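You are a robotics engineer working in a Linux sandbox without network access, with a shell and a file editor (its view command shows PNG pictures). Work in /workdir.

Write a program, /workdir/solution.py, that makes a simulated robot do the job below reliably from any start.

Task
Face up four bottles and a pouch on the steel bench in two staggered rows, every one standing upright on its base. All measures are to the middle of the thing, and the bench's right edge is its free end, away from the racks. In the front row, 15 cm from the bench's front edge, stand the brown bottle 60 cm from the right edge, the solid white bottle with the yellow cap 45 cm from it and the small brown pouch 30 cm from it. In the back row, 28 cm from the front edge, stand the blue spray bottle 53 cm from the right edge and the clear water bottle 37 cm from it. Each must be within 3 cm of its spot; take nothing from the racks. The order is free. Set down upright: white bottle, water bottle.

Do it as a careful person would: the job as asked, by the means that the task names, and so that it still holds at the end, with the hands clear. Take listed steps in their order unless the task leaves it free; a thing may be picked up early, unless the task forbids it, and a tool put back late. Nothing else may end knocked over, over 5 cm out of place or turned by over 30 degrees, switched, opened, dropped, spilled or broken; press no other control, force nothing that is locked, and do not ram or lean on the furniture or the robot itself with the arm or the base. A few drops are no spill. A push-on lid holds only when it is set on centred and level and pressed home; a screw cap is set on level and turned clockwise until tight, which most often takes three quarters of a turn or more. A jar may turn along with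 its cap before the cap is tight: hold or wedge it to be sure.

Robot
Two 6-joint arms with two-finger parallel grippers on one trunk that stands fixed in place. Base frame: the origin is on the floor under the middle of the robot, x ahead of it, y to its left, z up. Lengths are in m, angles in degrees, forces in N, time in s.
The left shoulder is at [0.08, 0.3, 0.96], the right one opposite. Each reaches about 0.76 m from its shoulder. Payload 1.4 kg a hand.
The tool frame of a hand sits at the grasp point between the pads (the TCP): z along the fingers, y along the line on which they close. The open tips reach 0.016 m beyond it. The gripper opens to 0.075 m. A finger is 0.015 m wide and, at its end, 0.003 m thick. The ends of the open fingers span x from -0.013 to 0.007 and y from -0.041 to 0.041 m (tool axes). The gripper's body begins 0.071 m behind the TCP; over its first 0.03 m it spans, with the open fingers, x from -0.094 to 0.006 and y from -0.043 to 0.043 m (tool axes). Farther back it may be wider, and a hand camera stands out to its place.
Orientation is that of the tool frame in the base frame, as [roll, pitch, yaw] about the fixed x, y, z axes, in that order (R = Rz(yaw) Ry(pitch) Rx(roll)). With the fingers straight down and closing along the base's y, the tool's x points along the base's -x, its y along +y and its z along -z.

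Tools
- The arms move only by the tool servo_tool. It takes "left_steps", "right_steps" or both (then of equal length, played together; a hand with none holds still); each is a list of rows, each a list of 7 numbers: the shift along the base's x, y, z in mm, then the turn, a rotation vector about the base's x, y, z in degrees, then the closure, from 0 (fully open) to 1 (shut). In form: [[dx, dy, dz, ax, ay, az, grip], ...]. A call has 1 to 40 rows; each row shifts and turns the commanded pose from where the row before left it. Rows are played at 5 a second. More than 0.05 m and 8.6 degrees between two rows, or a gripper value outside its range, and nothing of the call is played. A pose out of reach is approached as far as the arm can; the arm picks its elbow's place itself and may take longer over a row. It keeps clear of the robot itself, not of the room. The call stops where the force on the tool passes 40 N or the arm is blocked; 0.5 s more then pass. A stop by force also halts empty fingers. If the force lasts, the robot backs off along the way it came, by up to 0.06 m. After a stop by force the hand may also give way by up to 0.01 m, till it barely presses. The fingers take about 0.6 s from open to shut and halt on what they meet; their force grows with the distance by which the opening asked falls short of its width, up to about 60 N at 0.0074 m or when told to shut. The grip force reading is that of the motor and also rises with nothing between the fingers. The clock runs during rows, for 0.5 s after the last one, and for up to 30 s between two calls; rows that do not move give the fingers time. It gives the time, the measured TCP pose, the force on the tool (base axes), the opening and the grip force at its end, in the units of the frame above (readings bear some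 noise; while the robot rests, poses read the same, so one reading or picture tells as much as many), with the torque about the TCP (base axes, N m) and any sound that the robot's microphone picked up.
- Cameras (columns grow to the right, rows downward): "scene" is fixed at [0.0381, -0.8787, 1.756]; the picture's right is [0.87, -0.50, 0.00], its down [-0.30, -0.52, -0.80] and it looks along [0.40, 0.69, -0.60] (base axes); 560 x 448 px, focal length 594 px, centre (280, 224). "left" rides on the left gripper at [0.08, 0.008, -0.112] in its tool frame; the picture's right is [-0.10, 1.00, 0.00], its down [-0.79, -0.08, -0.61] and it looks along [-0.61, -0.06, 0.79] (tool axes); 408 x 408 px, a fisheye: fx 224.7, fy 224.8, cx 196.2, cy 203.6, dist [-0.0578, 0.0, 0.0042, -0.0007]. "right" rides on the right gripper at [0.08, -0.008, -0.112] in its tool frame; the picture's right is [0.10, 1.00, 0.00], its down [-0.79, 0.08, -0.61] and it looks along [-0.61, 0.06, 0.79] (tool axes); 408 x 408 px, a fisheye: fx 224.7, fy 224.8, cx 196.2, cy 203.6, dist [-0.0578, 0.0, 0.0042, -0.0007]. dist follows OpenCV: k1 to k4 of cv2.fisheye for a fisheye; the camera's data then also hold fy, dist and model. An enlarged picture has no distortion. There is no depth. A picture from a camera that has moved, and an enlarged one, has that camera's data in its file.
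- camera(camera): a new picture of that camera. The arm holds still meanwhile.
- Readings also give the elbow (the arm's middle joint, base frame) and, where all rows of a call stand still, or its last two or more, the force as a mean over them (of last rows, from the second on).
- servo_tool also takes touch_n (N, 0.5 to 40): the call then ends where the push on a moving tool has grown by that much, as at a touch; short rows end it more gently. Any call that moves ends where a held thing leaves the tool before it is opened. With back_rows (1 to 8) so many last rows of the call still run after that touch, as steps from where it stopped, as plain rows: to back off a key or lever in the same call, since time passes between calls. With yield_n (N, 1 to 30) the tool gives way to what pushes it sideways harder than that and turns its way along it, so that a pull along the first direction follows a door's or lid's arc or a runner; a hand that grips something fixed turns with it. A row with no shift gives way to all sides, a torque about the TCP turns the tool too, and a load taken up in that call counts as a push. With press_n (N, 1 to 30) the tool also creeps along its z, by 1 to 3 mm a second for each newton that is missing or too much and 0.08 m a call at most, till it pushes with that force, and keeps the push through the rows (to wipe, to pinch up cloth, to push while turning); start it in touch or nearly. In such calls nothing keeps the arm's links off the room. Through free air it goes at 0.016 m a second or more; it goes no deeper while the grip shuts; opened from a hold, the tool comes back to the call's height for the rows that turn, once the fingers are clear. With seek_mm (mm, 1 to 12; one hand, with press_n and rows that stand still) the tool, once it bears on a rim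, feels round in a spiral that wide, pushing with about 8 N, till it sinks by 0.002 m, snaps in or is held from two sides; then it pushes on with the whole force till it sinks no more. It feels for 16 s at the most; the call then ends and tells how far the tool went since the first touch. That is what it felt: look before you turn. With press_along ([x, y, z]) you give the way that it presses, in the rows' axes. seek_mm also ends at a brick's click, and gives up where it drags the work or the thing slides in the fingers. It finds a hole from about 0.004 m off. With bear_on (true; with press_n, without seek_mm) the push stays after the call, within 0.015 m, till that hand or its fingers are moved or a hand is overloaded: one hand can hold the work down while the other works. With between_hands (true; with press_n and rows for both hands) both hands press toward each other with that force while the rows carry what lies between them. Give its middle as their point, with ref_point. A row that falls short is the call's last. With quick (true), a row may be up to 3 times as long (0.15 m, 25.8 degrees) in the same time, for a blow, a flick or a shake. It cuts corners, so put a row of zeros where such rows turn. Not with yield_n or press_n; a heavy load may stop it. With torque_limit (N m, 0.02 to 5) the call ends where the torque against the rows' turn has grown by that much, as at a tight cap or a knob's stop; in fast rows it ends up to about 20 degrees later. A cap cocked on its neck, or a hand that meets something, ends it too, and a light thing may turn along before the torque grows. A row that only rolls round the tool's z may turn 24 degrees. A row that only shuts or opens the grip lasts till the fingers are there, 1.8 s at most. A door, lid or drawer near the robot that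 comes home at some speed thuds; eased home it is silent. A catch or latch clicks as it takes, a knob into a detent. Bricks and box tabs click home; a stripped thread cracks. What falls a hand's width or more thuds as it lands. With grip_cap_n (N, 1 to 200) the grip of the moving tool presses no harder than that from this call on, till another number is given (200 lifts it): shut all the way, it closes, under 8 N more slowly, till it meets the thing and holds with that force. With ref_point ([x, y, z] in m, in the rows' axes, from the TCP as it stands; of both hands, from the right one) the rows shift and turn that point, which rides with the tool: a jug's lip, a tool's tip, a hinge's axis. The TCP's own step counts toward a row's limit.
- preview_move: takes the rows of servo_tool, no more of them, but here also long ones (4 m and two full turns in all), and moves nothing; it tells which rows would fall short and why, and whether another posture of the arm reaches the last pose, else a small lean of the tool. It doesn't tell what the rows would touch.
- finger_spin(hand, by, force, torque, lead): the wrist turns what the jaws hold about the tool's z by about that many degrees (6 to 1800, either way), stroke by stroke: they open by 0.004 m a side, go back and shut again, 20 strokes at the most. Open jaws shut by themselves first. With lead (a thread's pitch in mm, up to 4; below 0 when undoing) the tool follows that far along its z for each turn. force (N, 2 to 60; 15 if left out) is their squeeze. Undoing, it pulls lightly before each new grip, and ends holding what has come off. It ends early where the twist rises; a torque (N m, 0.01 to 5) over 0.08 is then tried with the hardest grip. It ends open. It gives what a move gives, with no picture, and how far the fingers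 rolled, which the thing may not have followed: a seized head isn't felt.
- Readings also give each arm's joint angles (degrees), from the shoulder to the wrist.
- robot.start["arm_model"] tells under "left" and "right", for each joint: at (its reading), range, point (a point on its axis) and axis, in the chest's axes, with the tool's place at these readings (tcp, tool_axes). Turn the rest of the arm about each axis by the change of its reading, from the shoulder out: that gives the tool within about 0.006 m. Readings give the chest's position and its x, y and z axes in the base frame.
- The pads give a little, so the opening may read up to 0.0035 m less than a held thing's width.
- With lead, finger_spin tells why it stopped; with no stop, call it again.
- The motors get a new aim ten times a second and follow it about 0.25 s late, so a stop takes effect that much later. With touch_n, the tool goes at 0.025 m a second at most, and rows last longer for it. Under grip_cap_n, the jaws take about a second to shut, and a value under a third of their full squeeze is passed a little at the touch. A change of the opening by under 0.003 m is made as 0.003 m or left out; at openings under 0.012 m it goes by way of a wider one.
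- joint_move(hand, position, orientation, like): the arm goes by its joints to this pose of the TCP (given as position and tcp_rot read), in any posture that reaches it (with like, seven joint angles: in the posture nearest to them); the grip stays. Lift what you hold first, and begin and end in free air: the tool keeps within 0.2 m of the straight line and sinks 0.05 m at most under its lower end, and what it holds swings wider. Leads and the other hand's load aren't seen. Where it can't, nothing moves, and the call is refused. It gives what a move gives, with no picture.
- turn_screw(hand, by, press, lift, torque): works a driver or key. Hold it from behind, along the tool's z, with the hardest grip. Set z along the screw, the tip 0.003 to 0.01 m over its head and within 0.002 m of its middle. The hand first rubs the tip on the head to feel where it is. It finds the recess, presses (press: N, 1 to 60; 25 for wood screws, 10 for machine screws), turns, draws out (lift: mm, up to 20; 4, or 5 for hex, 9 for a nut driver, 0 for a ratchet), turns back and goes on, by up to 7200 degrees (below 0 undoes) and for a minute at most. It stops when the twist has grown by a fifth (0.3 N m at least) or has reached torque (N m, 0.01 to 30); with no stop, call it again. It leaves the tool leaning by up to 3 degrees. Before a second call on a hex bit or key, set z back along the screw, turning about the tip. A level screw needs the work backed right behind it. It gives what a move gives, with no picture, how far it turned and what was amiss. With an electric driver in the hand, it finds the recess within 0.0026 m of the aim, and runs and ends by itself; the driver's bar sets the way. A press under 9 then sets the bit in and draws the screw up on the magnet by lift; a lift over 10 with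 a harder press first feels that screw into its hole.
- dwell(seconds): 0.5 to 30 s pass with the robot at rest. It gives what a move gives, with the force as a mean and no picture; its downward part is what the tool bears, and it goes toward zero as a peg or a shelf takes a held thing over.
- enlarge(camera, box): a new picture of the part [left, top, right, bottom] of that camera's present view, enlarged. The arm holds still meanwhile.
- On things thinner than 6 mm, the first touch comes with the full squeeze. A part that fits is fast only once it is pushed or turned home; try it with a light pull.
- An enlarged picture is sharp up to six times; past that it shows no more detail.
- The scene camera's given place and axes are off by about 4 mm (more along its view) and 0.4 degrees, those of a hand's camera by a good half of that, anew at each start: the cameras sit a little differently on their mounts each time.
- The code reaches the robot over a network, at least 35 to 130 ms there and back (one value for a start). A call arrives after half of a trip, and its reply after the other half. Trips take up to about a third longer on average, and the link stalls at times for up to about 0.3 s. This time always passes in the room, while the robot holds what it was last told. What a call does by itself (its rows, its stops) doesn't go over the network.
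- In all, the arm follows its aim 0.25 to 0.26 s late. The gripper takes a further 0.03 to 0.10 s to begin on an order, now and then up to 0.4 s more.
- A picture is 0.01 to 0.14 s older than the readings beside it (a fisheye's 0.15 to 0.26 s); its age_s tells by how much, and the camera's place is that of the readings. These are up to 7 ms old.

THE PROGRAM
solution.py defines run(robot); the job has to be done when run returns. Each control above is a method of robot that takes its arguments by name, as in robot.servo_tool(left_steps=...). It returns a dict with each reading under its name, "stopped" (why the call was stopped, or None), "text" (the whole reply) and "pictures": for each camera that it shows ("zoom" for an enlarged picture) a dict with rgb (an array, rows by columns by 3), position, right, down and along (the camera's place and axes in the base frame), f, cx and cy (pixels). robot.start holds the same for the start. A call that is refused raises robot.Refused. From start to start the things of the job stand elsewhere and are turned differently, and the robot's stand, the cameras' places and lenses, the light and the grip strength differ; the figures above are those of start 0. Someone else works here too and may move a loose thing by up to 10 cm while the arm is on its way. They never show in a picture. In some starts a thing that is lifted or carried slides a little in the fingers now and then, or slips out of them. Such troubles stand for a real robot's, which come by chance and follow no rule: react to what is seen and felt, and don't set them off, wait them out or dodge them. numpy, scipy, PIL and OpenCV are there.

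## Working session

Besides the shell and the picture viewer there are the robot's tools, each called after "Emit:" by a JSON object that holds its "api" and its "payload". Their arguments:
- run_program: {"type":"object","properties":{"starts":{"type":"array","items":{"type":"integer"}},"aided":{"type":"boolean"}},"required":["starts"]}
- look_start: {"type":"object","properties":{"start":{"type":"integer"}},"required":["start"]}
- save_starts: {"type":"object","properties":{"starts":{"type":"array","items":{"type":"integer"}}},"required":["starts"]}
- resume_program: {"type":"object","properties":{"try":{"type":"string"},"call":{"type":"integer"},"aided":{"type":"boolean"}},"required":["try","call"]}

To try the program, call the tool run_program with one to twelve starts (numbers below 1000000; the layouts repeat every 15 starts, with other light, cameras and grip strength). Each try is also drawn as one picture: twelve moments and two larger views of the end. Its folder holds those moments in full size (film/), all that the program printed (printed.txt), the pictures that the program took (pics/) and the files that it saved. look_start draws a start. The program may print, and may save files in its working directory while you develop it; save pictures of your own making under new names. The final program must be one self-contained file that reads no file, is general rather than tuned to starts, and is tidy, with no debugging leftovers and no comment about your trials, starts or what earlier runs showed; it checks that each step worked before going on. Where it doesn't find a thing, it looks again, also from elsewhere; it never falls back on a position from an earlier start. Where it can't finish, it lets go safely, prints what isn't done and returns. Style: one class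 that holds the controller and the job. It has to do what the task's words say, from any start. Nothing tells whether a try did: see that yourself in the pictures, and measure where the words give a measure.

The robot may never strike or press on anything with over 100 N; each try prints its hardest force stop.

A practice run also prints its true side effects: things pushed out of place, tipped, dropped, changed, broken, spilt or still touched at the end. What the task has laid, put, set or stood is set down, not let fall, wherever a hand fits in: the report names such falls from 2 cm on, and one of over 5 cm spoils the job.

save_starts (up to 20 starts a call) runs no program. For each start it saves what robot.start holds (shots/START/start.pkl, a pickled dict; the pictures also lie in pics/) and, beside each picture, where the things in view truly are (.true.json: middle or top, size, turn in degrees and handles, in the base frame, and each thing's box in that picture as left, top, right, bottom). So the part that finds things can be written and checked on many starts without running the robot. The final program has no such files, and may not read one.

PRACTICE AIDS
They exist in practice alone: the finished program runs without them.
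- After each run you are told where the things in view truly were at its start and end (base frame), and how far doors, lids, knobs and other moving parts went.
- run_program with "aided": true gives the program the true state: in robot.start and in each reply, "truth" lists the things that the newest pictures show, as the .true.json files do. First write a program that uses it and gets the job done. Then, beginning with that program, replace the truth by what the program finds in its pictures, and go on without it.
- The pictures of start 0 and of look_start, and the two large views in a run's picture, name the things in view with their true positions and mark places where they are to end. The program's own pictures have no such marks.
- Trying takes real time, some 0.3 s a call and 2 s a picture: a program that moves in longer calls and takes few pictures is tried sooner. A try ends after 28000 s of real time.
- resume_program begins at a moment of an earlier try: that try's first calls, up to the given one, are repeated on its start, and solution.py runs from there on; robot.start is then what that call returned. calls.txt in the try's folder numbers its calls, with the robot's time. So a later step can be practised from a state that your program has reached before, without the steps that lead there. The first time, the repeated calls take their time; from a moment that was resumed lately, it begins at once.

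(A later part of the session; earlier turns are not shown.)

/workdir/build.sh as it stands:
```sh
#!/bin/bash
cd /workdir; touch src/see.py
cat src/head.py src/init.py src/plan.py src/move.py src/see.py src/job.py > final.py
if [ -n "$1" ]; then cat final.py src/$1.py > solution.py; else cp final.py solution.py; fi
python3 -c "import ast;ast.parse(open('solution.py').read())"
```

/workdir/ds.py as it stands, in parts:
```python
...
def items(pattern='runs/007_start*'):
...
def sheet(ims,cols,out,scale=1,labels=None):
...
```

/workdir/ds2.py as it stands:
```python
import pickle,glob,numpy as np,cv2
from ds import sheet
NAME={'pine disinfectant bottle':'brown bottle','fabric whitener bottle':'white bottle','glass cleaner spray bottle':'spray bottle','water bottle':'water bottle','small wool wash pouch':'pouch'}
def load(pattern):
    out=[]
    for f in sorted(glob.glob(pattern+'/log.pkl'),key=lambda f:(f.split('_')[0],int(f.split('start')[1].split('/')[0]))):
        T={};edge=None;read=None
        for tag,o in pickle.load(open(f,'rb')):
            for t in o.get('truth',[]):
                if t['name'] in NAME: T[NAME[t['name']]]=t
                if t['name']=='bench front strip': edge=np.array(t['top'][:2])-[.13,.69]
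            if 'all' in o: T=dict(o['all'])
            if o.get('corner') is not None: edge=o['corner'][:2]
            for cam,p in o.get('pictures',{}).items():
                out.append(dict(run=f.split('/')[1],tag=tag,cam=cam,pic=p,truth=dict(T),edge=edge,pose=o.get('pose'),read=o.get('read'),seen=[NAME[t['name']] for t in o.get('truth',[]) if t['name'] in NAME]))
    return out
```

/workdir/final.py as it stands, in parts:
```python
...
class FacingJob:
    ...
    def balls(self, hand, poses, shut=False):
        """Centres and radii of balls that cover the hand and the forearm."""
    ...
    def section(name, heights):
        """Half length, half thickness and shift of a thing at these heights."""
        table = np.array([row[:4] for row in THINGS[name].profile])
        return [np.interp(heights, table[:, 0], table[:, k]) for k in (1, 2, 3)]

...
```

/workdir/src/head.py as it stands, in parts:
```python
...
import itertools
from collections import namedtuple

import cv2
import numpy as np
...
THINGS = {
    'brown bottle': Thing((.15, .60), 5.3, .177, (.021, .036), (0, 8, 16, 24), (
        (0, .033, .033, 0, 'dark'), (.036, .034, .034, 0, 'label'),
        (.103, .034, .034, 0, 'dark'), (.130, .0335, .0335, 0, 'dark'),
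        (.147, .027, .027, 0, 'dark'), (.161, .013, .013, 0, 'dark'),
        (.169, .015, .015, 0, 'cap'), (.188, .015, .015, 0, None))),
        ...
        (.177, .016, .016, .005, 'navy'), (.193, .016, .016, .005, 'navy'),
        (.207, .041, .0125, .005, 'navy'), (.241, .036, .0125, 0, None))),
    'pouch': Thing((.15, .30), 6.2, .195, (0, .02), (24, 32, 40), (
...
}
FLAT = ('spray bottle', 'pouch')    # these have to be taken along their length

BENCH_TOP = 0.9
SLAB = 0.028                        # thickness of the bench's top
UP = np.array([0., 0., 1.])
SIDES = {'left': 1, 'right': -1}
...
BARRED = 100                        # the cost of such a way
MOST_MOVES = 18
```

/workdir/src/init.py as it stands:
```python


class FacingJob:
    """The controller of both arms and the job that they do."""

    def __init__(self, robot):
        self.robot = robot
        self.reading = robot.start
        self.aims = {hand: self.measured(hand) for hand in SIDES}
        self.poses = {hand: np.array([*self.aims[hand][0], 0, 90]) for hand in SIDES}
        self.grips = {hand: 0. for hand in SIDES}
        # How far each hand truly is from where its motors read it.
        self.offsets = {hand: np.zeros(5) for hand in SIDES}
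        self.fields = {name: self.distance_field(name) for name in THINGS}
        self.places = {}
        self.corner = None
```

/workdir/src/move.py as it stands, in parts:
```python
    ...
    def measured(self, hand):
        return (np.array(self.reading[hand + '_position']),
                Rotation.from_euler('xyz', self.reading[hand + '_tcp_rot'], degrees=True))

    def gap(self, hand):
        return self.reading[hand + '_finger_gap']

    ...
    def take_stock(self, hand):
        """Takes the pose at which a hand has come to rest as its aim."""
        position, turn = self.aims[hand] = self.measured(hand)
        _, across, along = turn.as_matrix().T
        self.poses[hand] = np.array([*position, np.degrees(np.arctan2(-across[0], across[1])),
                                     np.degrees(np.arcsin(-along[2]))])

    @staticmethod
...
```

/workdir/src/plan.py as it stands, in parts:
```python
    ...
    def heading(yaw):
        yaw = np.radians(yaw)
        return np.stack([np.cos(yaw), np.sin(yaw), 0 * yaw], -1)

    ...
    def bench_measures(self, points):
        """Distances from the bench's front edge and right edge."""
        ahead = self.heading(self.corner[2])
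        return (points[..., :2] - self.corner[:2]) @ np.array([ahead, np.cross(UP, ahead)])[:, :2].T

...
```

```bash
cd /workdir && mkdir -p bak && cp -r src bak/src_013 && python3 - <<'E'
import re
h=open('src/head.py').read()
h=h.replace("from collections import namedtuple\n","from collections import namedtuple\nfrom types import SimpleNamespace\n")
h=h.replace("(.207, .041, .0125, .005, 'navy'), (.241, .036, .0125, 0, None))),","(.207, .034, .0125, .012, 'navy'), (.241, .030, .0125, .006, None))),")
h=h.replace("FLAT = (","""# Mean and spread of the logarithms of brightness, red over green and blue over green.
COLOURS = {
    'dark': ((3.7, .40, -.08), (.50, .18, .12)),
    'label': ((5.0, .08, -.30), (.35, .07, .12)),
    'cap': ((5.2, .02, -.08), (.30, .05, .07)),
    'white': ((5.3, -.06, .06), (.30, .05, .06)),
    'green': ((4.6, -.65, -.15), (.45, .35, .15)),
    'yellow': ((5.0, .10, -.95), (.40, .12, .35)),
    'clear': ((4.8, 0, 0), (.30, .05, .07)),
    'paper': ((5.25, -.02, -.02), (.30, .06, .06)),
    'blue': ((4.8, -.62, .35), (.40, .25, .14)),
    'navy': ((4.4, -.35, .80), (.45, .20, .30)),
    'brown': ((4.3, .35, -.30), (.40, .13, .13)),
}
FLAT = (""")
open('src/head.py','w').write(h)
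i=open('src/init.py').read()
i=i.replace("        self.places = {}\n","        self.templates = {name: self.template(name) for name in THINGS}\n        self.random = np.random.default_rng(0)\n        self.places = {}\n")
open('src/init.py','w').write(i)
E
cat > src/see.py <<'E'

    # ------------------------------------------------------------------ seeing

    def template(self, name):
        """Pairs of points, one inside a patch of colour and one outside it, by which a
        thing is known. A point is (height, share of the section to the side, share of it
        toward the eye, step to the side, step up). Each pair comes wide, to compare
        colours, and narrow, to find the edge between them."""
        profile = THINGS[name].profile
        colours = sorted({row[4] for row in profile[:-1]})
        top, pairs = profile[-1][0], []
        for z in np.arange(.004, top - .002, .006):
            colour = [row[4] for row in profile if row[0] <= z][-1]
            for side in (-1, 1):
                share = .45 + z * 77 % .45
                pairs.append((colour, (z, side * share, np.sqrt(1 - share ** 2), 0, 0),
                              (z, side, 0, side * (.95 - share) * .025, 0),
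                              (z, side, 0, -side * EDGE, 0), (z, side, 0, side * EDGE, 0)))
        for below, above in zip((None, *profile), profile):
            z = above[0]
            for colour, way in ((above[4], 1), (below and below[4], -1)):
                if colour and not (below and below[4] == above[4]):
                    for k, share in enumerate(np.linspace(-.7, .7, 6)):
                        rim, step = (z, share, np.sqrt(1 - share ** 2), 0), .003 * (1 + k % 3)
                        pairs.append((colour, (*rim, way * step), (*rim, -way * step),
                                      (*rim, way * EDGE), (*rim, -way * EDGE)))
        layers = np.array([colours.index(pair[0]) for pair in pairs])
        return colours, layers, np.array([pair[1:] for pair in pairs]).swapaxes(0, 1)

    def template_points(self, name, places, eye, pick=np.s_[:, :]):
        """The template's points in the base frame, for each of these places of the thing."""
        z, side, front, step, rise = np.moveaxis(self.templates[name][2][pick], -1, 0)
        length, thickness, shift = self.section(name, z)
        places = np.asarray(places)[..., None, None, :]
        x, y, yaw = places[..., 0], places[..., 1], np.radians(places[..., 2])
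        bearing = np.arctan2(eye[1] - y, eye[0] - x) - yaw
        if eye[2] > BENCH_TOP + z.max():
            front = np.where(z == z.max(), -front, front)
        toward = np.cos(bearing) / length + 1j * np.sin(bearing) / thickness
        unit = toward / abs(toward) * (front + 1j * side)
        local = shift + length * unit.real + 1j * (thickness * unit.imag + step * np.exp(1j * bearing))
        flat = x + 1j * y + local * np.exp(1j * yaw)
        return np.stack(np.broadcast_arrays(flat.real, flat.imag, BENCH_TOP + z + rise), -1)

    @staticmethod
    def camera_pose(view, errors=None):
        """The camera's place and axes, given the hand's errors: a turn, then a shift."""
        errors = view.error if errors is None else errors
        turn = Rotation.from_rotvec(errors[..., :3], degrees=True).as_matrix()
        picture = view.picture
        return (view.pivot + errors[..., 3:] + turn @ (picture['position'] - view.pivot),
                turn @ np.array([picture['right'], picture['down'], picture['along']]).T)

    def pixels(self, view, points, errors=None):
        """Columns and rows at which points show, for one or for several errors."""
        eye, axes = self.camera_pose(view, errors)
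        local = np.float32(points.reshape(-1, 3)) @ np.float32(axes) - np.float32(eye[..., None, :] @ axes)
        x, y, z = np.moveaxis(local, -1, 0).reshape((3, *eye.shape[:-1], *points.shape[:-1]))
        picture, off = view.picture, np.sqrt(x * x + y * y) + 1e-9
        if picture.get('model') == 'fisheye':
            angle = np.minimum(np.arctan2(off, z), 1.5)
            scale = angle * np.polyval(np.float32([*picture['dist'][::-1], 1]), angle * angle) / off
        else:
            scale = 1 / np.maximum(z, .01)
        return picture['cx'] + picture['f'] * scale * x, picture['cy'] + picture['f'] * scale * y

    @staticmethod
    def sample(image, columns, rows):
        flat = [np.float32(a).reshape(-1, a.shape[-1]) for a in (columns, rows)]
        values = cv2.remap(image, *flat, cv2.INTER_LINEAR, borderValue=(np.nan,) * 3)
        return values.reshape(columns.shape + image.shape[2:])

    def take_view(self, camera):
        """A new picture, with its colours sorted and the robot's own parts marked."""
        picture = self.robot.camera(camera=camera)['pictures'][camera]
        view = SimpleNamespace(camera=camera, picture=picture, error=np.zeros(6), pivot=np.zeros(3))
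        if camera in SIDES:
            view.pivot = self.measured(camera)[0]
        rgb = cv2.GaussianBlur(np.float32(picture['rgb']), (0, 0), .8) + 10
        view.tones = np.log(np.dstack([rgb.mean(2), rgb[..., 0] / rgb[..., 1], rgb[..., 2] / rgb[..., 1]]))
        view.shades = np.sqrt(rgb)
        view.likeness = {colour: 1 / (1 + (np.square((view.tones - np.float32(mean)) / np.float32(spread)).sum(2) / 5) ** 2)
                         for colour, (mean, spread) in COLOURS.items()}
        view.blocked = np.ones(rgb.shape[:2], np.uint8)
        view.blocked[1:-1, 1:-1] = 0
        if camera in SIDES:
            rows, columns = np.indices(view.blocked.shape)
            view.blocked[np.hypot(columns - picture['cx'], rows - picture['cy']) > picture['f']] = 1
        ring = Rotation.random(60, 0).apply(UP)
        for hand in SIDES:
            for centre, radius in zip(*self.balls(hand, self.measured_pose(hand))):
                if (centre - picture['position']) @ picture['along'] > 1.2 * radius:
                    self.cover(view.blocked, view, centre + radius * ring)
        return view

    def cover(self, mask, view, points):
        corners = np.stack(self.pixels(view, points), -1).reshape(-1, 2)
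        cv2.fillConvexPoly(mask, cv2.convexHull(np.int32(corners.round())), 1)

    def hidden(self, view, places):
        """The parts of a view that the robot and these things take up."""
        mask, eye = view.blocked.copy(), self.camera_pose(view)[0]
        for name, place in places.items():
            self.cover(mask, view, self.template_points(name, place, eye, np.s_[3:]))
        return mask > 0

    def layers(self, view, name, others):
        """The likeness to each of a thing's colours, stacked, and the picture's shades;
        both are unknown where something else is in the way."""
        unknown = np.where(self.hidden(view, others), np.float32(np.nan), np.float32(0))
        return (np.concatenate([view.likeness[colour] + unknown for colour in self.templates[name][0]]),
                view.shades + unknown[..., None])

    def contrast(self, shades, columns, rows):
        """How clear an edge runs between the two points of each pair, from 0 to 1."""
        sides = self.sample(shades, columns, rows)
        step = np.sqrt(np.square(sides[..., 0, :, :] - sides[..., 1, :, :]) @ np.float32([1, 1, 1]))
        return step / (step + SHARP)

    def agreement(self, name, layers, columns, rows, pick=np.s_[:]):
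        """How well the pixels agree with the template, and which share of it is in view."""
        likeness, shades = layers
        stacked = rows[..., :2, :].clip(0, len(shades) - 1) + len(shades) * self.templates[name][1][pick]
        sides = self.sample(likeness, columns[..., :2, :], stacked)
        votes = sides[..., 0, :] - sides[..., 1, :]
        if rows.shape[-2] > 2:
            votes += EDGE_WEIGHT * self.contrast(shades, columns[..., 2:, :], rows[..., 2:, :])
        return np.nansum(votes, -1) / votes.shape[-1], np.isfinite(votes).mean(-1)

    def climb(self, score, start, spread, count, rounds):
        """The values near the start that score best, by narrowing random search."""
        best, scatter = np.array(start, float), np.diag(spread)
        for _ in range(rounds):
            steps = self.random.standard_normal((count, len(scatter))) @ scatter
            elite = steps[np.argsort(score(best + steps))[-count // 8:]]
            best += elite.mean(0)
            scatter = (elite - .5 * elite.mean(0)) / np.sqrt(len(elite))
        return best

    def in_front(self, view, name, places):
        """The other things that are nearer to the camera than this one."""
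        eye = view.picture['position'][:2]
        away = {other: np.linalg.norm(place[:2] - eye) for other, place in places.items()}
        return {other: place for other, place in places.items() if away[other] < away[name]}

    def align(self, view, places):
        """Finds how the hand that took a view truly stood, from the things in it."""
        eye = self.camera_pose(view)[0]
        marks = [(name, self.template_points(name, place, eye),
                  self.layers(view, name, self.in_front(view, name, places)))
                 for name, place in places.items()]

        def score(errors, pick=np.s_[:]):
            total = -PRIOR * np.square(errors / HAND_ERROR).sum(-1)
            for name, points, layers in marks:
                fit, seen = self.agreement(name, layers, *self.pixels(view, points[:, pick], errors), pick)
                total += fit - BASE * seen
            return total

        rough = self.climb(lambda errors: score(errors, np.s_[::5]), view.error, HAND_ERROR, 400, 4)
        view.error = self.climb(score, rough, HAND_ERROR * [.25, .25, .25, .7, .7, .7], 120, 9)
E
python3 - <<'E'
h=open('/workdir/src/head.py').read()
h=h.replace("MOST_MOVES = 18\n","""MOST_MOVES = 18
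EDGE = .002
SHARP = 3.
EDGE_WEIGHT = 1.
PRIOR = .01
BASE = .3
HAND_ERROR = np.array([3.5, 3.5, 3.5, .007, .007, .004])
""")
open('/workdir/src/head.py','w').write(h)
m=open('/workdir/src/move.py').read()
m=m.replace('''        position, turn = self.aims[hand] = self.measured(hand)
        _, across, along = turn.as_matrix().T
        self.poses[hand] = np.array([*position, np.degrees(np.arctan2(-across[0], across[1])),
                                     np.degrees(np.arcsin(-along[2]))])
''','''        self.aims[hand], self.poses[hand] = self.measured(hand), self.measured_pose(hand)
''')
m=m.replace('''    def gap(self, hand):''','''    def measured_pose(self, hand):
        position, turn = self.measured(hand)
        _, across, along = turn.as_matrix().T
        return np.array([*position, np.degrees(np.arctan2(-across[0], across[1])),
                         np.degrees(np.arcsin(-along[2]))])

    def gap(self, hand):''')
open('/workdir/src/move.py','w').write(m)
E
./build.sh dev
cat > off.py <<'E'
import numpy as np,cv2,pickle,time,os
import final as F
from ds2 import *
np.set_printoptions(precision=3,suppress=True,linewidth=200)
class R:
    def __init__(s,read): s.start=read
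    def camera(s,camera): return {'pictures':{camera:s.it['pic']}}
def tplace(t):
    yaw=t.get('yaw')
    if yaw is None:
        c=np.array(t['corners']);d=c[0]-c[2];yaw=np.degrees(np.arctan2(d[1],d[0]))
    return np.array([*t['centre'][:2],yaw])
def tplaces(it): return {n:tplace(t)*([1,1,1] if n in F.FLAT else [1,1,0]) for n,t in it['truth'].items()}
def job(it): return F.FacingJob(R(it['read']))
def view(J,it):
    J.robot.it=it;J.reading=it['read'];return J.take_view(it['cam'])
def draw(J,v,places,z=2,extra=None):
    im=v.picture['rgb'].copy();im[v.blocked>0]=im[v.blocked>0]*.7+[50,0,0]
    im=cv2.resize(im,None,fx=z,fy=z,interpolation=cv2.INTER_CUBIC)
    P=[J.template_points(n,p,J.camera_pose(v)[0])[2:].mean(0) for n,p in places.items()]+([extra] if extra is not None else [])
    for p in P:
        for x,y in zip(*J.pixels(v,p)):
            if abs(x)<2000 and abs(y)<2000: cv2.circle(im,(int((x+.5)*z),int((y+.5)*z)),1,(255,0,255),-1)
    return im if v.camera=='scene' else im[::-1,::-1]
def data():
    if not os.path.exists('data.pkl'):
        I=load('runs/007_start*')+load('runs/013_start*')
        rd=None
        for i in I:
            if i['read'] is not None: rd=i['read']
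            i['read']=rd
        pickle.dump(I,open('data.pkl','wb'))
    return pickle.load(open('data.pkl','rb'))
E
cat > t1.py <<'E'
from off import *
I=data();J=job(I[0]);ims=[]
print({n:J.templates[n][2].shape for n in F.THINGS})
C=[i for i in I if i['cam']!='scene']
for it in C[::17][:12]:
    t=time.time();v=view(J,it);t1=time.time();P=tplaces(it);J.align(v,P);print(it['run'],it['tag'],it['cam'],v.error[:3],v.error[3:]*1000,'%.2f %.2f'%(t1-t,time.time()-t1))
    ims.append(draw(J,v,P)[250:])
sheet(ims[:8],2,'pics/al.png')
E
python3 t1.py
```

```text
{'brown bottle': (4, 110, 5), 'white bottle': (4, 126, 5), 'water bottle': (4, 118, 5), 'spray bottle': (4, 116, 5), 'pouch': (4, 82, 5)}
007_start1 park left [-3.331 -5.538  1.487] [-4.506 -0.498  1.602] 0.23 0.53
007_start3 park right [-3.21   1.748  3.023] [ 0.984 -1.575  0.959] 0.21 0.43
007_start6 spray left [3.138 6.308 2.095] [-7.182  0.475 -5.393] 0.11 0.23
007_start8 pouch right [-0.485 -1.909  0.631] [-1.142  2.113  4.503] 0.11 0.21
007_start10 brown left [ 1.427 -2.144  0.775] [-6.032 -3.327 -0.87 ] 0.11 0.24
007_start12 water right [ 1.943 -0.066 -1.041] [-8.622 -4.53   4.207] 0.11 0.22
013_start0 survey left [-0.903  1.238  0.204] [ 1.44   2.212 -4.936] 0.11 0.21
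013_start0 close pouch right [-3.105  1.48  -0.648] [ 2.557 -5.084 -4.069] 0.11 0.23
013_start1 close pouch right [-0.031 -1.593  0.856] [ 1.358  0.912 -2.746] 0.11 0.24
013_start4 close brown bottle left [ 2.684 -4.604 -0.848] [-16.573   6.019   5.329] 0.11 0.25
013_start4 survey right [ 2.042 -0.414  1.778] [ 1.683  3.862 -6.886] 0.16 0.44
013_start8 survey right [-0.642 -3.439  0.844] [ 2.621 -1.16   2.33 ] 0.19 0.45
```

View /workdir/pics/al.png

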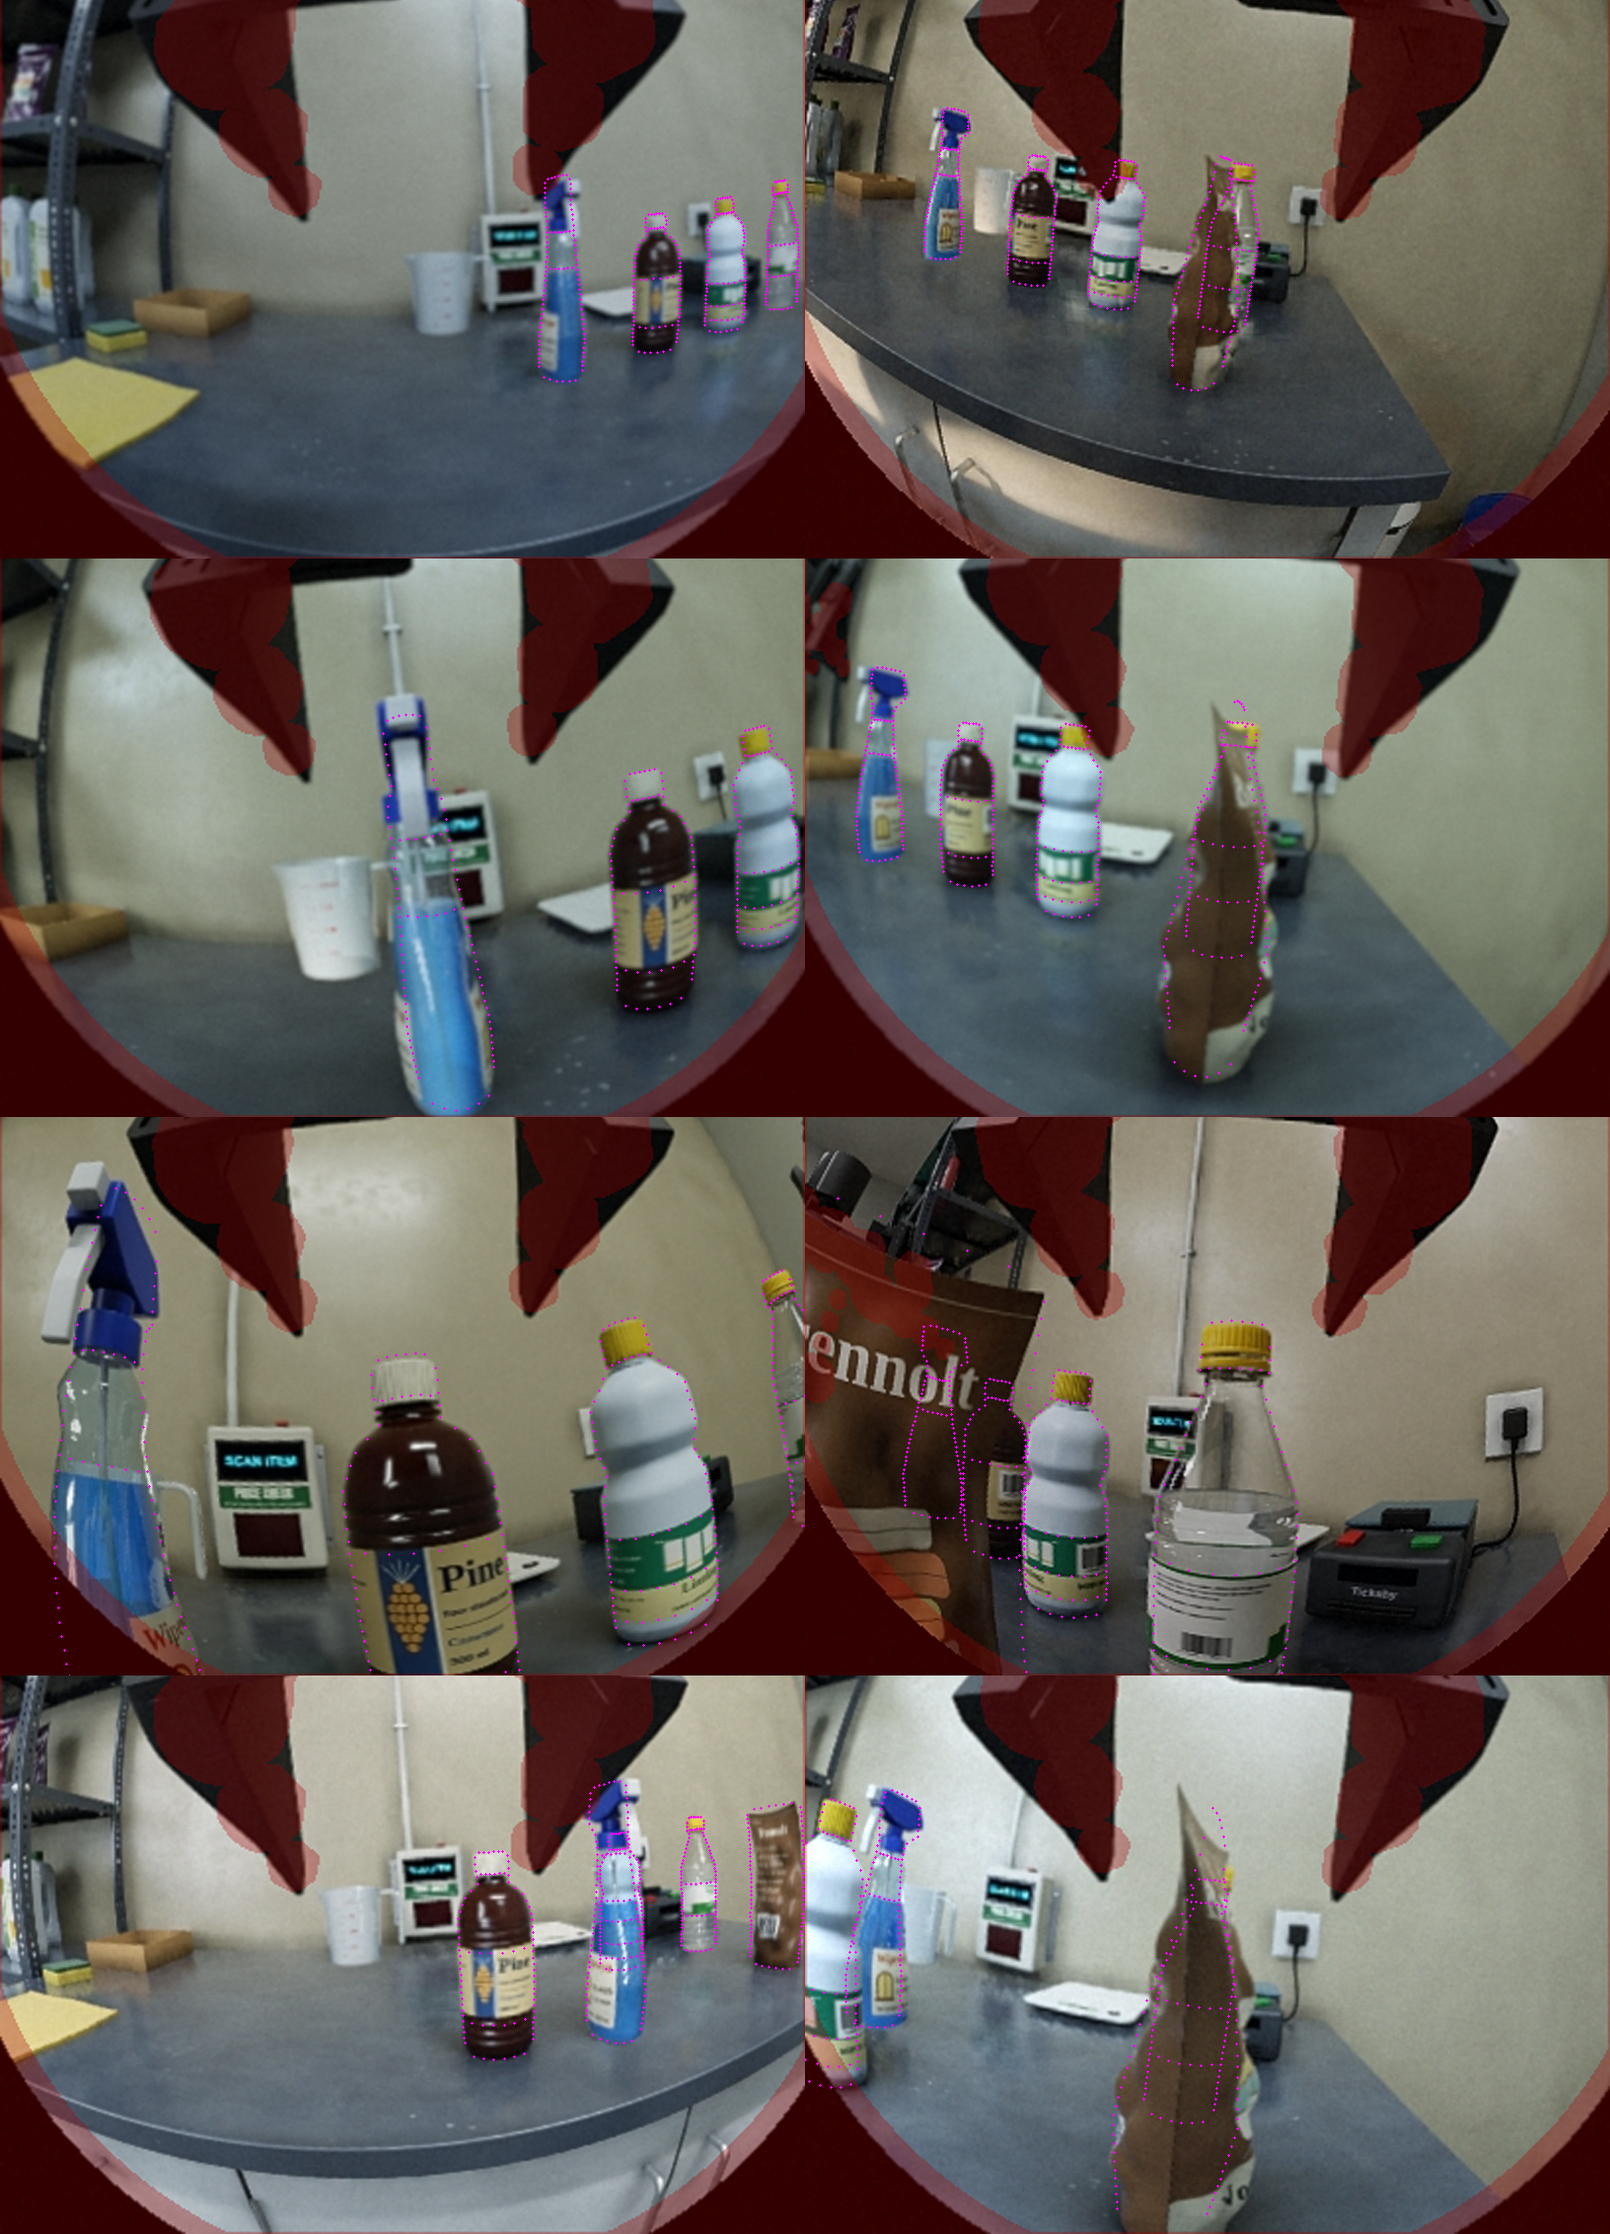

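```bash
cd /workdir && free -g | head -2 && cat > t2.py <<'E'
from off import *
import sys
from multiprocessing import Pool
I=data();J=job(I[0]);H=F.HAND_ERROR.copy()
def one(k):
    it=I[k];v=view(J,it);P=tplaces(it)
    if it['cam']=='scene': v.pivot=v.picture['position'];F.HAND_ERROR=np.array([.4,.4,.4,.005,.005,.005])
    else: F.HAND_ERROR=H
    J.align(v,P);eye=J.camera_pose(v)[0];S={};fits={}
    for n,p in P.items():
        pts=J.template_points(n,p,eye);c,r=J.pixels(v,pts);L=J.layers(v,n,J.in_front(v,n,P))
        fits[n]=J.agreement(n,L,c,r)
        t=J.sample(v.tones+0*L[1],c[:2],r[:2])
        for j,col in enumerate(J.templates[n][0]):
            m=(J.templates[n][1]==j)&np.isfinite(t[:,:,0]).all(0);S[n,col]=t[:,m]
    return v.error,S,fits
if __name__=='__main__':
    cv2.setNumThreads(1)
    with Pool(2) as p: O=p.map(one,range(len(I)))
    pickle.dump(O,open('aligned.pkl','wb'))
    for key in O[0][1]:
        t=np.concatenate([o[1][key] for o in O if key in o[1]],1);q=np.percentile(t[0],[16,50,84],axis=0)
        m,s=F.COLOURS[key[1]];lk=1/(1+(np.square((t-m)/s).sum(-1)/5)**2)
        print(key,t.shape[1],q.T.round(2).tolist(),lk.mean(1).round(2))
    for cam in('scene','left','right'):
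        E=np.array([o[0] for o,i in zip(O,I) if i['cam']==cam])*[1,1,1,1000,1000,1000];print(cam,len(E),E.mean(0),E.std(0))
        for n in F.THINGS:
            f=np.array([o[2][n] for o,i in zip(O,I) if i['cam']==cam and n in o[2]]);f=f[f[:,1]>.4];print('  ',n,np.percentile(f[:,0]/f[:,1],[0,5,50,95]))
E
export OMP_NUM_THREADS=1 OPENBLAS_NUM_THREADS=1; time python3 t2.py
```

```text
               total        used        free      shared  buff/cache   available
Mem:               3           0           3           0           0           3
('brown bottle', 'cap') 4840 [[4.94, 5.16, 5.29], [-0.05, -0.02, 0.0], [-0.1, -0.05, -0.02]] [0.83 0.43]
('brown bottle', 'dark') 14048 [[3.21, 3.61, 4.27], [0.03, 0.19, 0.37], [-0.16, -0.06, 0.04]] [0.68 0.18]
('brown bottle', 'label') 8067 [[4.29, 4.81, 5.04], [-0.04, 0.02, 0.07], [-0.28, -0.2, -0.05]] [0.61 0.18]
('white bottle', 'green') 5811 [[4.08, 4.52, 4.97], [-0.76, -0.31, -0.11], [-0.21, -0.1, -0.01]] [0.77 0.56]
('white bottle', 'label') 3981 [[4.48, 4.92, 5.11], [-0.09, -0.04, -0.01], [-0.33, -0.24, -0.18]] [0.54 0.09]
('white bottle', 'white') 15736 [[4.67, 5.13, 5.34], [-0.17, -0.11, -0.07], [0.02, 0.06, 0.11]] [0.64 0.15]
('white bottle', 'yellow') 5467 [[4.57, 4.87, 5.04], [0.02, 0.07, 0.11], [-1.19, -0.91, -0.53]] [0.87 0.25]
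('spray bottle', 'blue') 11040 [[4.36, 4.61, 4.89], [-0.71, -0.47, -0.06], [-0.02, 0.35, 0.48]] [0.66 0.27]
('spray bottle', 'clear') 6187 [[4.47, 4.79, 5.08], [-0.51, -0.15, -0.09], [-0.0, 0.07, 0.34]] [0.24 0.25]
('spray bottle', 'navy') 8775 [[4.21, 4.49, 4.93], [-0.49, -0.25, -0.08], [0.15, 0.57, 0.9]] [0.71 0.3 ]
('water bottle', 'clear') 13423 [[4.42, 4.76, 5.02], [-0.14, -0.07, -0.01], [-0.1, -0.01, 0.04]] [0.56 0.35]
('water bottle', 'paper') 4997 [[4.53, 4.91, 5.22], [-0.25, -0.09, -0.04], [-0.18, -0.04, 0.0]] [0.56 0.35]
('water bottle', 'yellow') 4142 [[4.61, 4.9, 5.07], [0.06, 0.1, 0.15], [-1.21, -0.86, -0.56]] [0.88 0.32]
('pouch', 'brown') 15961 [[3.97, 4.35, 4.8], [-0.03, 0.14, 0.26], [-0.33, -0.21, -0.08]] [0.54 0.11]
scene 98 [-0.138 -0.136 -0.014  1.8    3.747 -0.071] [0.183 0.293 0.228 2.311 3.17  2.784]
   brown bottle [0.475 0.781 0.976 1.085]
   white bottle [0.511 0.592 0.916 1.155]
   water bottle [0.45  0.491 0.707 0.801]
   spray bottle [0.332 0.339 0.48  0.637]
   pouch [0.538 0.585 0.698 0.781]
left 103 [ 0.681 -1.62  -0.123 -6.228  1.32   0.212] [2.758 2.753 1.492 5.769 2.665 5.769]
   brown bottle [0.536 0.76  0.97  1.06 ]
   white bottle [0.343 0.652 0.967 1.144]
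   water bottle [0.225 0.299 0.471 0.592]
   spray bottle [0.532 0.583 0.723 0.884]
   pouch [0.44  0.511 0.693 0.904]
right 106 [-0.194  0.474  0.326 -1.392  0.422 -0.778] [1.719 2.663 1.114 4.371 3.435 4.428]
   brown bottle [0.602 0.662 0.838 0.95 ]
   white bottle [0.195 0.663 0.868 1.032]
   water bottle [0.328 0.392 0.623 0.789]
   spray bottle [0.45  0.58  0.678 0.875]
   pouch [0.559 0.642 0.762 0.84 ]
real	1m12.655s
user	1m44.028s
sys	0m6.602s
```

```bash
cd /workdir && cat > t3.py <<'E'
from off import *
from scipy.optimize import minimize
I=data();J=job(I[0]);O=pickle.load(open('aligned.pkl','rb'));rng=np.random.default_rng(0)
bg=[];med=[]
for it in I:
    rgb=cv2.GaussianBlur(np.float32(it['pic']['rgb']),(0,0),.8)+10
    t=np.log(np.dstack([rgb.mean(2),rgb[...,0]/rgb[...,1],rgb[...,2]/rgb[...,1]]))
    if it['cam']!='scene': t=t[:210]
    t=t.reshape(-1,3);t=t[t[:,0]>3];bg.append(t[rng.integers(len(t),size=60)]);med.append(t.mean(0))
med=np.array(med);print(med.mean(0),med.std(0));med-=med.mean(0)
for norm in ([0,0,0],[0,1,0],[0,1,.6],[.5,1,.6]):
  res={};tot=[]
  B=np.concatenate([b-m*norm for b,m in zip(bg,med)])
  for col in F.COLOURS:
    t=np.concatenate([s-m*norm for o,m in zip(O,med) for (n,c),s in o[1].items() if c==col and (n,c)!=('spray bottle','clear')],1)
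    t=t[:,rng.permutation(t.shape[1])[:5000]]
    def f(x,show=False):
        m,s=x[:3],np.exp(x[3:]);lk=lambda t:(1/(1+(np.square((t-m)/s).sum(-1)/5)**2)).mean()
        if show: return np.round([lk(t[0]),lk(t[1]),lk(B)],2)
        return -(lk(t[0])-lk(t[1])-.4*lk(B))+.002*np.square(x[3:]-np.log([.4,.1,.1])).sum()
    m,s=F.COLOURS[col];x=minimize(f,np.r_[m,np.log(s)],method='L-BFGS-B').x
    res[col]=(tuple(x[:3].round(2).tolist()),tuple(np.exp(x[3:]).round(2).tolist()),f(x,True));tot.append(-f(x))
  print(norm,np.round(tot,2))
  if norm in([0,0,0],[0,1,.6]):
    for k,v in res.items(): print('   ',k,v)
E
export OMP_NUM_THREADS=1 OPENBLAS_NUM_THREADS=1; time python3 t3.py
```

```text
[ 4.607 -0.062 -0.021] [0.133 0.038 0.05 ]
[0, 0, 0] [0.53 0.5  0.43 0.54 0.29 0.69 0.19 0.18 0.45 0.46 0.45]
    dark ((3.39, 0.3, -0.06), (0.37, 0.14, 0.35), array([0.69, 0.11, 0.11]))
    label ((4.91, -0.0, -0.27), (0.94, 0.11, 0.05), array([0.68, 0.12, 0.15]))
    cap ((5.25, -0.03, -0.04), (0.14, 0.1, 0.03), array([0.7 , 0.2 , 0.17]))
    white ((5.24, -0.13, 0.08), (0.23, 0.18, 0.04), array([0.7 , 0.1 , 0.17]))
    green ((4.3, -0.78, -0.18), (1.27, 0.23, 0.09), array([0.48, 0.14, 0.1 ]))
    yellow ((4.81, 0.1, -1.01), (1.08, 0.13, 0.22), array([0.8 , 0.08, 0.06]))
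    clear ((4.84, -0.08, -0.01), (0.15, 0.14, 0.03), array([0.47, 0.19, 0.21]))
    paper ((5.27, -0.08, -0.0), (0.11, 0.11, 0.05), array([0.37, 0.12, 0.14]))
    blue ((4.59, -0.64, 0.45), (1.05, 0.17, 0.11), array([0.58, 0.11, 0.04]))
    navy ((4.36, -0.37, 0.77), (1.11, 0.53, 0.16), array([0.63, 0.13, 0.06]))
    brown ((4.11, 0.23, -0.3), (0.97, 0.06, 0.18), array([0.57, 0.08, 0.09]))
[0, 1, 0] [0.54 0.5  0.43 0.53 0.29 0.69 0.19 0.18 0.47 0.46 0.47]
[0, 1, 0.6] [0.54 0.55 0.49 0.54 0.31 0.7  0.22 0.18 0.48 0.47 0.47]
    dark ((3.38, 0.29, -0.06), (0.38, 0.13, 0.35), array([0.7 , 0.12, 0.1 ]))
    label ((4.9, -0.01, -0.26), (1.06, 0.1, 0.05), array([0.7 , 0.09, 0.11]))
    cap ((5.24, -0.03, -0.05), (0.17, 0.12, 0.02), array([0.72, 0.17, 0.13]))
    white ((5.24, -0.13, 0.08), (0.23, 0.17, 0.04), array([0.7 , 0.09, 0.16]))
    green ((4.32, -0.78, -0.16), (1.22, 0.26, 0.06), array([0.5 , 0.14, 0.12]))
    yellow ((4.81, 0.11, -1.01), (1.11, 0.13, 0.22), array([0.81, 0.08, 0.06]))
    clear ((4.79, -0.08, -0.01), (0.19, 0.11, 0.02), array([0.51, 0.2 , 0.2 ]))
    paper ((5.27, -0.08, -0.01), (0.11, 0.14, 0.04), array([0.37, 0.12, 0.15]))
    blue ((4.58, -0.62, 0.44), (1.05, 0.22, 0.09), array([0.61, 0.11, 0.04]))
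    navy ((4.35, -0.37, 0.77), (1.13, 0.51, 0.17), array([0.63, 0.13, 0.06]))
    brown ((4.13, 0.23, -0.29), (1.1, 0.07, 0.15), array([0.6 , 0.09, 0.09]))
[0.5, 1, 0.6] [0.55 0.55 0.5  0.54 0.31 0.7  0.23 0.22 0.48 0.47 0.47]
real	0m41.815s
user	0m26.094s
sys	0m0.692s
```

```bash
cd /workdir && python3 - <<'E'
import re
h=open('src/head.py').read()
a=h.index("COLOURS = {");b=h.index("FLAT = (")
h=h[:a]+"""COLOURS = {
    'dark': ((3.45, .30, -.06), (.40, .14, .30)),
    'label': ((4.9, 0, -.27), (.80, .11, .06)),
    'cap': ((5.25, -.03, -.04), (.18, .10, .04)),
    'white': ((5.25, -.13, .08), (.25, .16, .05)),
    'green': ((4.3, -.78, -.18), (1., .23, .10)),
    'yellow': ((4.8, .10, -1.), (1., .13, .22)),
    'clear': ((4.85, -.08, -.01), (.17, .14, .04)),
    'paper': ((5.25, -.08, 0), (.15, .11, .05)),
    'blue': ((4.6, -.64, .45), (1., .19, .11)),
    'navy': ((4.35, -.37, .77), (1., .45, .17)),
    'brown': ((4.1, .23, -.30), (.80, .07, .17)),
}
"""+h[b:]
h=h.replace("BASE = .3\n","BASE = .25\nFOUND = .1\n")
open('src/head.py','w').write(h)
s=open('src/see.py').read()
s+='''
    def evidence(self, name, views, others):
        """A function that tells how much the views speak for a thing standing at given places."""
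        layers = [self.layers(view, name, others(view)) for view in views]

        def score(places, rough=False):
            total, pick = 0, np.s_[:2, ::3] if rough else np.s_[:, :]
            for view, layer in zip(views, layers):
                points = self.template_points(name, places, self.camera_pose(view)[0], pick)
                fit, seen = self.agreement(name, layer, *self.pixels(view, points), pick[1])
                total = total + fit - (.3 if rough else 1) * BASE * seen
            return total
        return score

    def refine(self, name, score, place, spread):
        return self.climb(score, place, [spread, spread, 1500 * spread * (name in FLAT)], 48, 5)

    def search(self, name, views, places):
        """The likeliest place of a thing on the whole bench."""
        others = {other: place for other, place in places.items() if other != name}
        score = self.evidence(name, views, lambda view: others)
        grid = np.array(list(itertools.product(np.arange(.3, .85, .012), np.arange(-.6, .6, .012),
                                               (-60, 0, 60) if name in FLAT else (0,))))
        rough, tries = score(grid, True), []
        for _ in range(3):
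            tries.append(grid[rough.argmax()])
            rough[np.linalg.norm((grid - tries[-1])[:, :2], axis=1) < .04] = -np.inf
        tries = [self.refine(name, score, place, .012) for place in tries]
        if name in places:
            tries.append(self.refine(name, score, places[name], .006))
        worth = score(tries)
        if name in places:
            worth[-1] += FOUND
        return tries[worth.argmax()], worth.max()

    def locate(self, views):
        """Updates the places from these views, of which the first is the scene camera's.
        Gives the names of the things that were seen."""
        places = dict(self.places)
        for name in THINGS:
            place, worth = self.search(name, views[:1], places)
            if worth > 1.5 * FOUND:
                places[name] = place
        for view in views[1:]:
            self.align(view, places)
        for name in THINGS:
            places[name] = self.search(name, views, places)[0]
        seen = set()
        self.worth = {}
        for name in THINGS:
            score = self.evidence(name, views, lambda view: self.in_front(view, name, places))
            places[name] = self.refine(name, score, places[name], .004)
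            self.worth[name] = score(places[name])
            if self.worth[name] > FOUND:
                self.places[name] = places[name]
                seen.add(name)
        for view in views[1:]:
            self.align(view, self.places)
        return seen

    def find_corner(self, views):
        """Finds the bench's front edge and right edge; tells whether both showed clearly."""
        masks = [np.where(self.hidden(view, self.places)[..., None], np.float32(np.nan), view.shades)
                 for view in views]

        def edge(corners, front):
            ahead = self.heading(corners[..., 2, None, None])
            along, out = (np.cross(UP, ahead), -ahead) if front else (ahead, np.cross(ahead, UP))
            start = (corners * [1, 1, 0])[..., None, None, :]
            lengths = np.linspace(.01, .9 if front else .5, 50)[:, None]
            points = start + lengths * along + np.array([-.003, .003])[:, None, None] * out
            total = 0
            for view, shades in zip(views, masks):
                facing = np.sum((view.picture['position'] - start) * out, -1)[..., 0] > .05
                for level, shown in ((BENCH_TOP, True), (BENCH_TOP - SLAB, facing)):
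                    votes = self.contrast(shades, *self.pixels(view, points + level * UP))
                    total = total + np.nansum((votes - .15) * shown, -1) / 50
            return total

        nearest = np.min(list(self.places.values()), 0)[:2] - .02
        grid = np.array(list(itertools.product(nearest[0] - np.arange(0, .35, .003), [nearest[1]],
                                               np.arange(-10, 10.1, .5))))
        corner = grid[edge(grid, True).argmax()]
        grid = corner - np.outer(np.arange(0, .45, .002), np.cross(UP, self.heading(corner[2])))
        corner = self.climb(lambda corners: edge(corners, True) + edge(corners, False),
                            grid[edge(grid, False).argmax()], [.003, .003, .3], 48, 5)
        self.edge_worth = edge(corner, True), edge(corner, False)
        self.corner = corner
'''
open('src/see.py','w').write(s)
E
./build.sh dev
cat > t4.py <<'E'
from off import *
import sys
from multiprocessing import Pool
I=data()
G=[I[k:k+3] for k in range(len(I)-2) if [i['cam'] for i in I[k:k+3]]==['scene','left','right'] and I[k]['tag'] in('park','survey') and I[k+1]['tag']==I[k]['tag']]
def one(k):
    g=G[k];J=job(g[0]);t=time.time();V=[view(J,it) for it in g];seen=J.locate(V);t1=time.time();J.find_corner(V);P=tplaces(g[2])
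    ce=(J.corner-[*g[2]['edge'],0])*[1000,1000,1]
    E=np.array([(J.places.get(n,np.full(3,np.nan))-P[n])*[1000,1000,1] for n in F.THINGS]);rel=E[:,:2]-ce[:2]
    rel=1000*np.array([J.bench_measures(J.places.get(n,np.full(3,np.nan)))-(P[n][:2]-g[2]['edge']) for n in F.THINGS])
    print(k,g[0]['run'],'corner',ce.round(1),np.round(J.edge_worth,2),'rel',' '.join('%3.0f,%3.0f'%tuple(r) for r in rel),'yaw',E[3:,2].round(),'w',np.round(list(J.worth.values()),1),'%.1f %.1f'%(t1-t,time.time()-t1),flush=True)
    return rel
if __name__=='__main__':
    cv2.setNumThreads(1);ks=eval(sys.argv[1]) if len(sys.argv)>1 else range(len(G))
    with Pool(2) as p: O=np.array(p.map(one,ks))
    print(len(G),np.nanmean(O,0).T,np.nanstd(O,0).T,np.nanmax(abs(O)))
E
export OMP_NUM_THREADS=1 OPENBLAS_NUM_THREADS=1; time python3 t4.py 'list(range(12))+list(range(12,50,3))'
```

```text
0 007_start1 corner [-19.6 -23.3   0.1] [0.47 0.07] rel   7, 13   7, 13   8, 14   7, 13   4, 14 yaw [-2.  4.] w [1.8 2.1 0.8 1.2 1.1] 6.0 0.4
4 007_start6 corner [-1.7 -4.5  0.2] [0.71 0.24] rel   9,  4   6,  4   5,  5   9,  3  -0,  7 yaw [ 0. -3.] w [1.5 2.2 1.2 1.3 1.6] 7.3 0.4
5 007_start7 corner [-10.  -12.2  -0. ] [0.61 0.16] rel  12, 10  11,  9  11,  8  12, 12   5,  3 yaw [-2.  1.] w [1.8 2.1 0.9 1.5 1.2] 5.1 0.5
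1 007_start2 corner [-10.5  -4.1   0.9] [1.03 0.48] rel  19, 13  13, 10  12,  7  19, 15   5, 13 yaw [-2. -6.] w [2.1 2.1 1.1 1.5 1.6] 6.7 0.4
6 007_start8 corner [-23.6  -9.7  -0.5] [0.64 0.26] rel  10, 13  12, 11  13,  9  11, 16   7, 10 yaw [ 0. -6.] w [1.8 2.2 0.9 1.3 1.5] 5.7 0.4
2 007_start3 corner [-3.3 -8.7  1. ] [1.11 0.38] rel  13,  8  10,  8   7,  7  16,  9   3, 10 yaw [-1. -6.] w [2.1 2.2 1.1 1.4 1.5] 6.9 0.6
7 007_start9 corner [ -4.2 -13.3  -0.2] [0.67 0.09] rel  14, 11  12, 10  12, 10  14, 13   6, 13 yaw [-5. -3.] w [2.1 2.1 0.9 1.4 1.4] 6.3 0.4
3 007_start4 corner [-11.1 -11.3   0.6] [1.25 0.83] rel  16, 19  15, 17  10, 12  16, 21  11, 16 yaw [-4. -4.] w [2.1 1.9 1.  1.5 1.6] 5.8 0.6
8 007_start10 corner [-10.3  -5.4   0.2] [1.02 0.11] rel  10,  2   9,  3   8,  4  13,  2   2,  9 yaw [ 1. -4.] w [1.9 2.1 0.8 1.5 1.7] 7.2 0.4
12 013_start0 corner [  0.2 -11.9   0.7] [1.34 0.88] rel  13, 13  10, 12   7, 10  12, 14   3, 13 yaw [-4.  0.] w [1.8 2.  1.2 1.4 1.4] 5.9 0.7
9 007_start11 corner [ -3.6 -31.8   1. ] [1.05 0.32] rel  16, 31  13, 29  11, 28  16, 32   7, 32 yaw [-5. -1.] w [2.1 2.  0.8 1.3 1.5] 6.7 0.7
15 013_start0 corner [  1.1 -13.6   1.1] [1.23 0.75] rel  16, 17  11, 11   8, 10  12, 15   5, 14 yaw [-4. -0.] w [2.  1.8 1.2 1.6 1.4] 7.1 0.4
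18 013_start0 corner [  1.6 -15.4   1.3] [0.88 0.64] rel  18, 18  13, 13   7,  8  18, 14  -3,  5 yaw [2. 8.] w [2.3 2.3 1.  0.8 1.5] 6.5 0.8
10 007_start12 corner [ -8.1 -12.    0.3] [1.   0.24] rel  13,  4  12,  5  10,  5  16,  4   2, 13 yaw [ 3. -2.] w [1.9 2.6 1.  1.6 1.3] 6.9 0.7
11 007_start13 corner [-15.1 -27.8   0.9] [0.94 0.17] rel  11, 21   9, 19   9, 13  12, 25   1, 17 yaw [-4. -6.] w [1.9 1.9 0.6 1.3 1.6] 6.7 0.4
21 013_start0 corner [ -7.1 -11.6   0.6] [1.1  0.62] rel  18, 17  15, 12  15, 10  18, 14   8,  4 yaw [-3. 15.] w [2.1 2.3 0.8 1.  1.3] 6.4 0.9
36 013_start4 corner [-12.  -11.2   0.4] [0.9  0.82] rel  12, 24  11, 18   8, 10  14, 23   7, 10 yaw [-7. -8.] w [2.4 2.5 0.9 0.5 1.6] 5.6 0.3
24 013_start1 corner [-18.7 -21.7   0.3] [0.45 0.09] rel   7,  9   8, 10   8,  9   8,  9   2,  8 yaw [-3. -7.] w [1.7 2.2 0.6 1.2 1.1] 8.3 0.4
39 013_start4 corner [-12.  -11.1   0.4] [0.97 0.83] rel  12, 24  11, 19  11, 16  15, 26   9, 12 yaw [-5.  8.] w [2.4 2.4 0.7 0.5 1.8] 4.8 0.4
27 013_start1 corner [-10.9  -6.7   0.6] [0.51 0.05] rel   3, -6   1, -7   1, -6   2, -8   2,  5 yaw [-3.  1.] w [1.9 2.  0.8 1.  1.1] 8.9 0.9
42 013_start8 corner [-16.7  -8.6   0.1] [0.49 0.32] rel   9,  8   7,  9   8,  4  11, 12   2,  7 yaw [-0. -6.] w [1.9 2.  0.8 0.9 1.5] 6.7 0.8
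45 013_start8 corner [-15.8  -9.6   0.7] [0.62 0.3 ] rel  12, 12  10,  8   4,  8  16, 11  -0,  7 yaw [-3.  8.] w [2.2 1.9 0.5 0.9 1.1] 7.3 0.4
30 013_start1 corner [-19.2 -34.8   0.3] [0.36 0.07] rel   9, 23   8, 21   7, 20   6, 18   8, 18 yaw [13.  7.] w [2.1 1.9 0.8 0.4 1.1] 8.2 0.4
48 013_start8 corner [-16.  -11.6   0.1] [0.5  0.28] rel   7, 15   6, 12   7,  9   8, 14   8,  7 yaw [10. -1.] w [2.1 2.1 0.4 1.  1.5] 7.0 0.4
33 013_start4 corner [-14.6 -10.4   0.4] [0.94 0.83] rel  15, 19  16, 18  11, 11  15, 21  10, 15 yaw [-5.  1.] w [2.4 1.9 0.9 1.4 1.2] 6.9 0.4
51 [[12.062 10.259  8.668 12.521  4.524]
 [13.718 11.918  9.578 13.902 11.242]] [[3.882 3.281 2.894 4.155 3.552]
 [7.854 6.881 6.015 8.372 5.839]] 31.94179085522153
real	1m33.479s
user	2m18.327s
sys	0m8.137s
```

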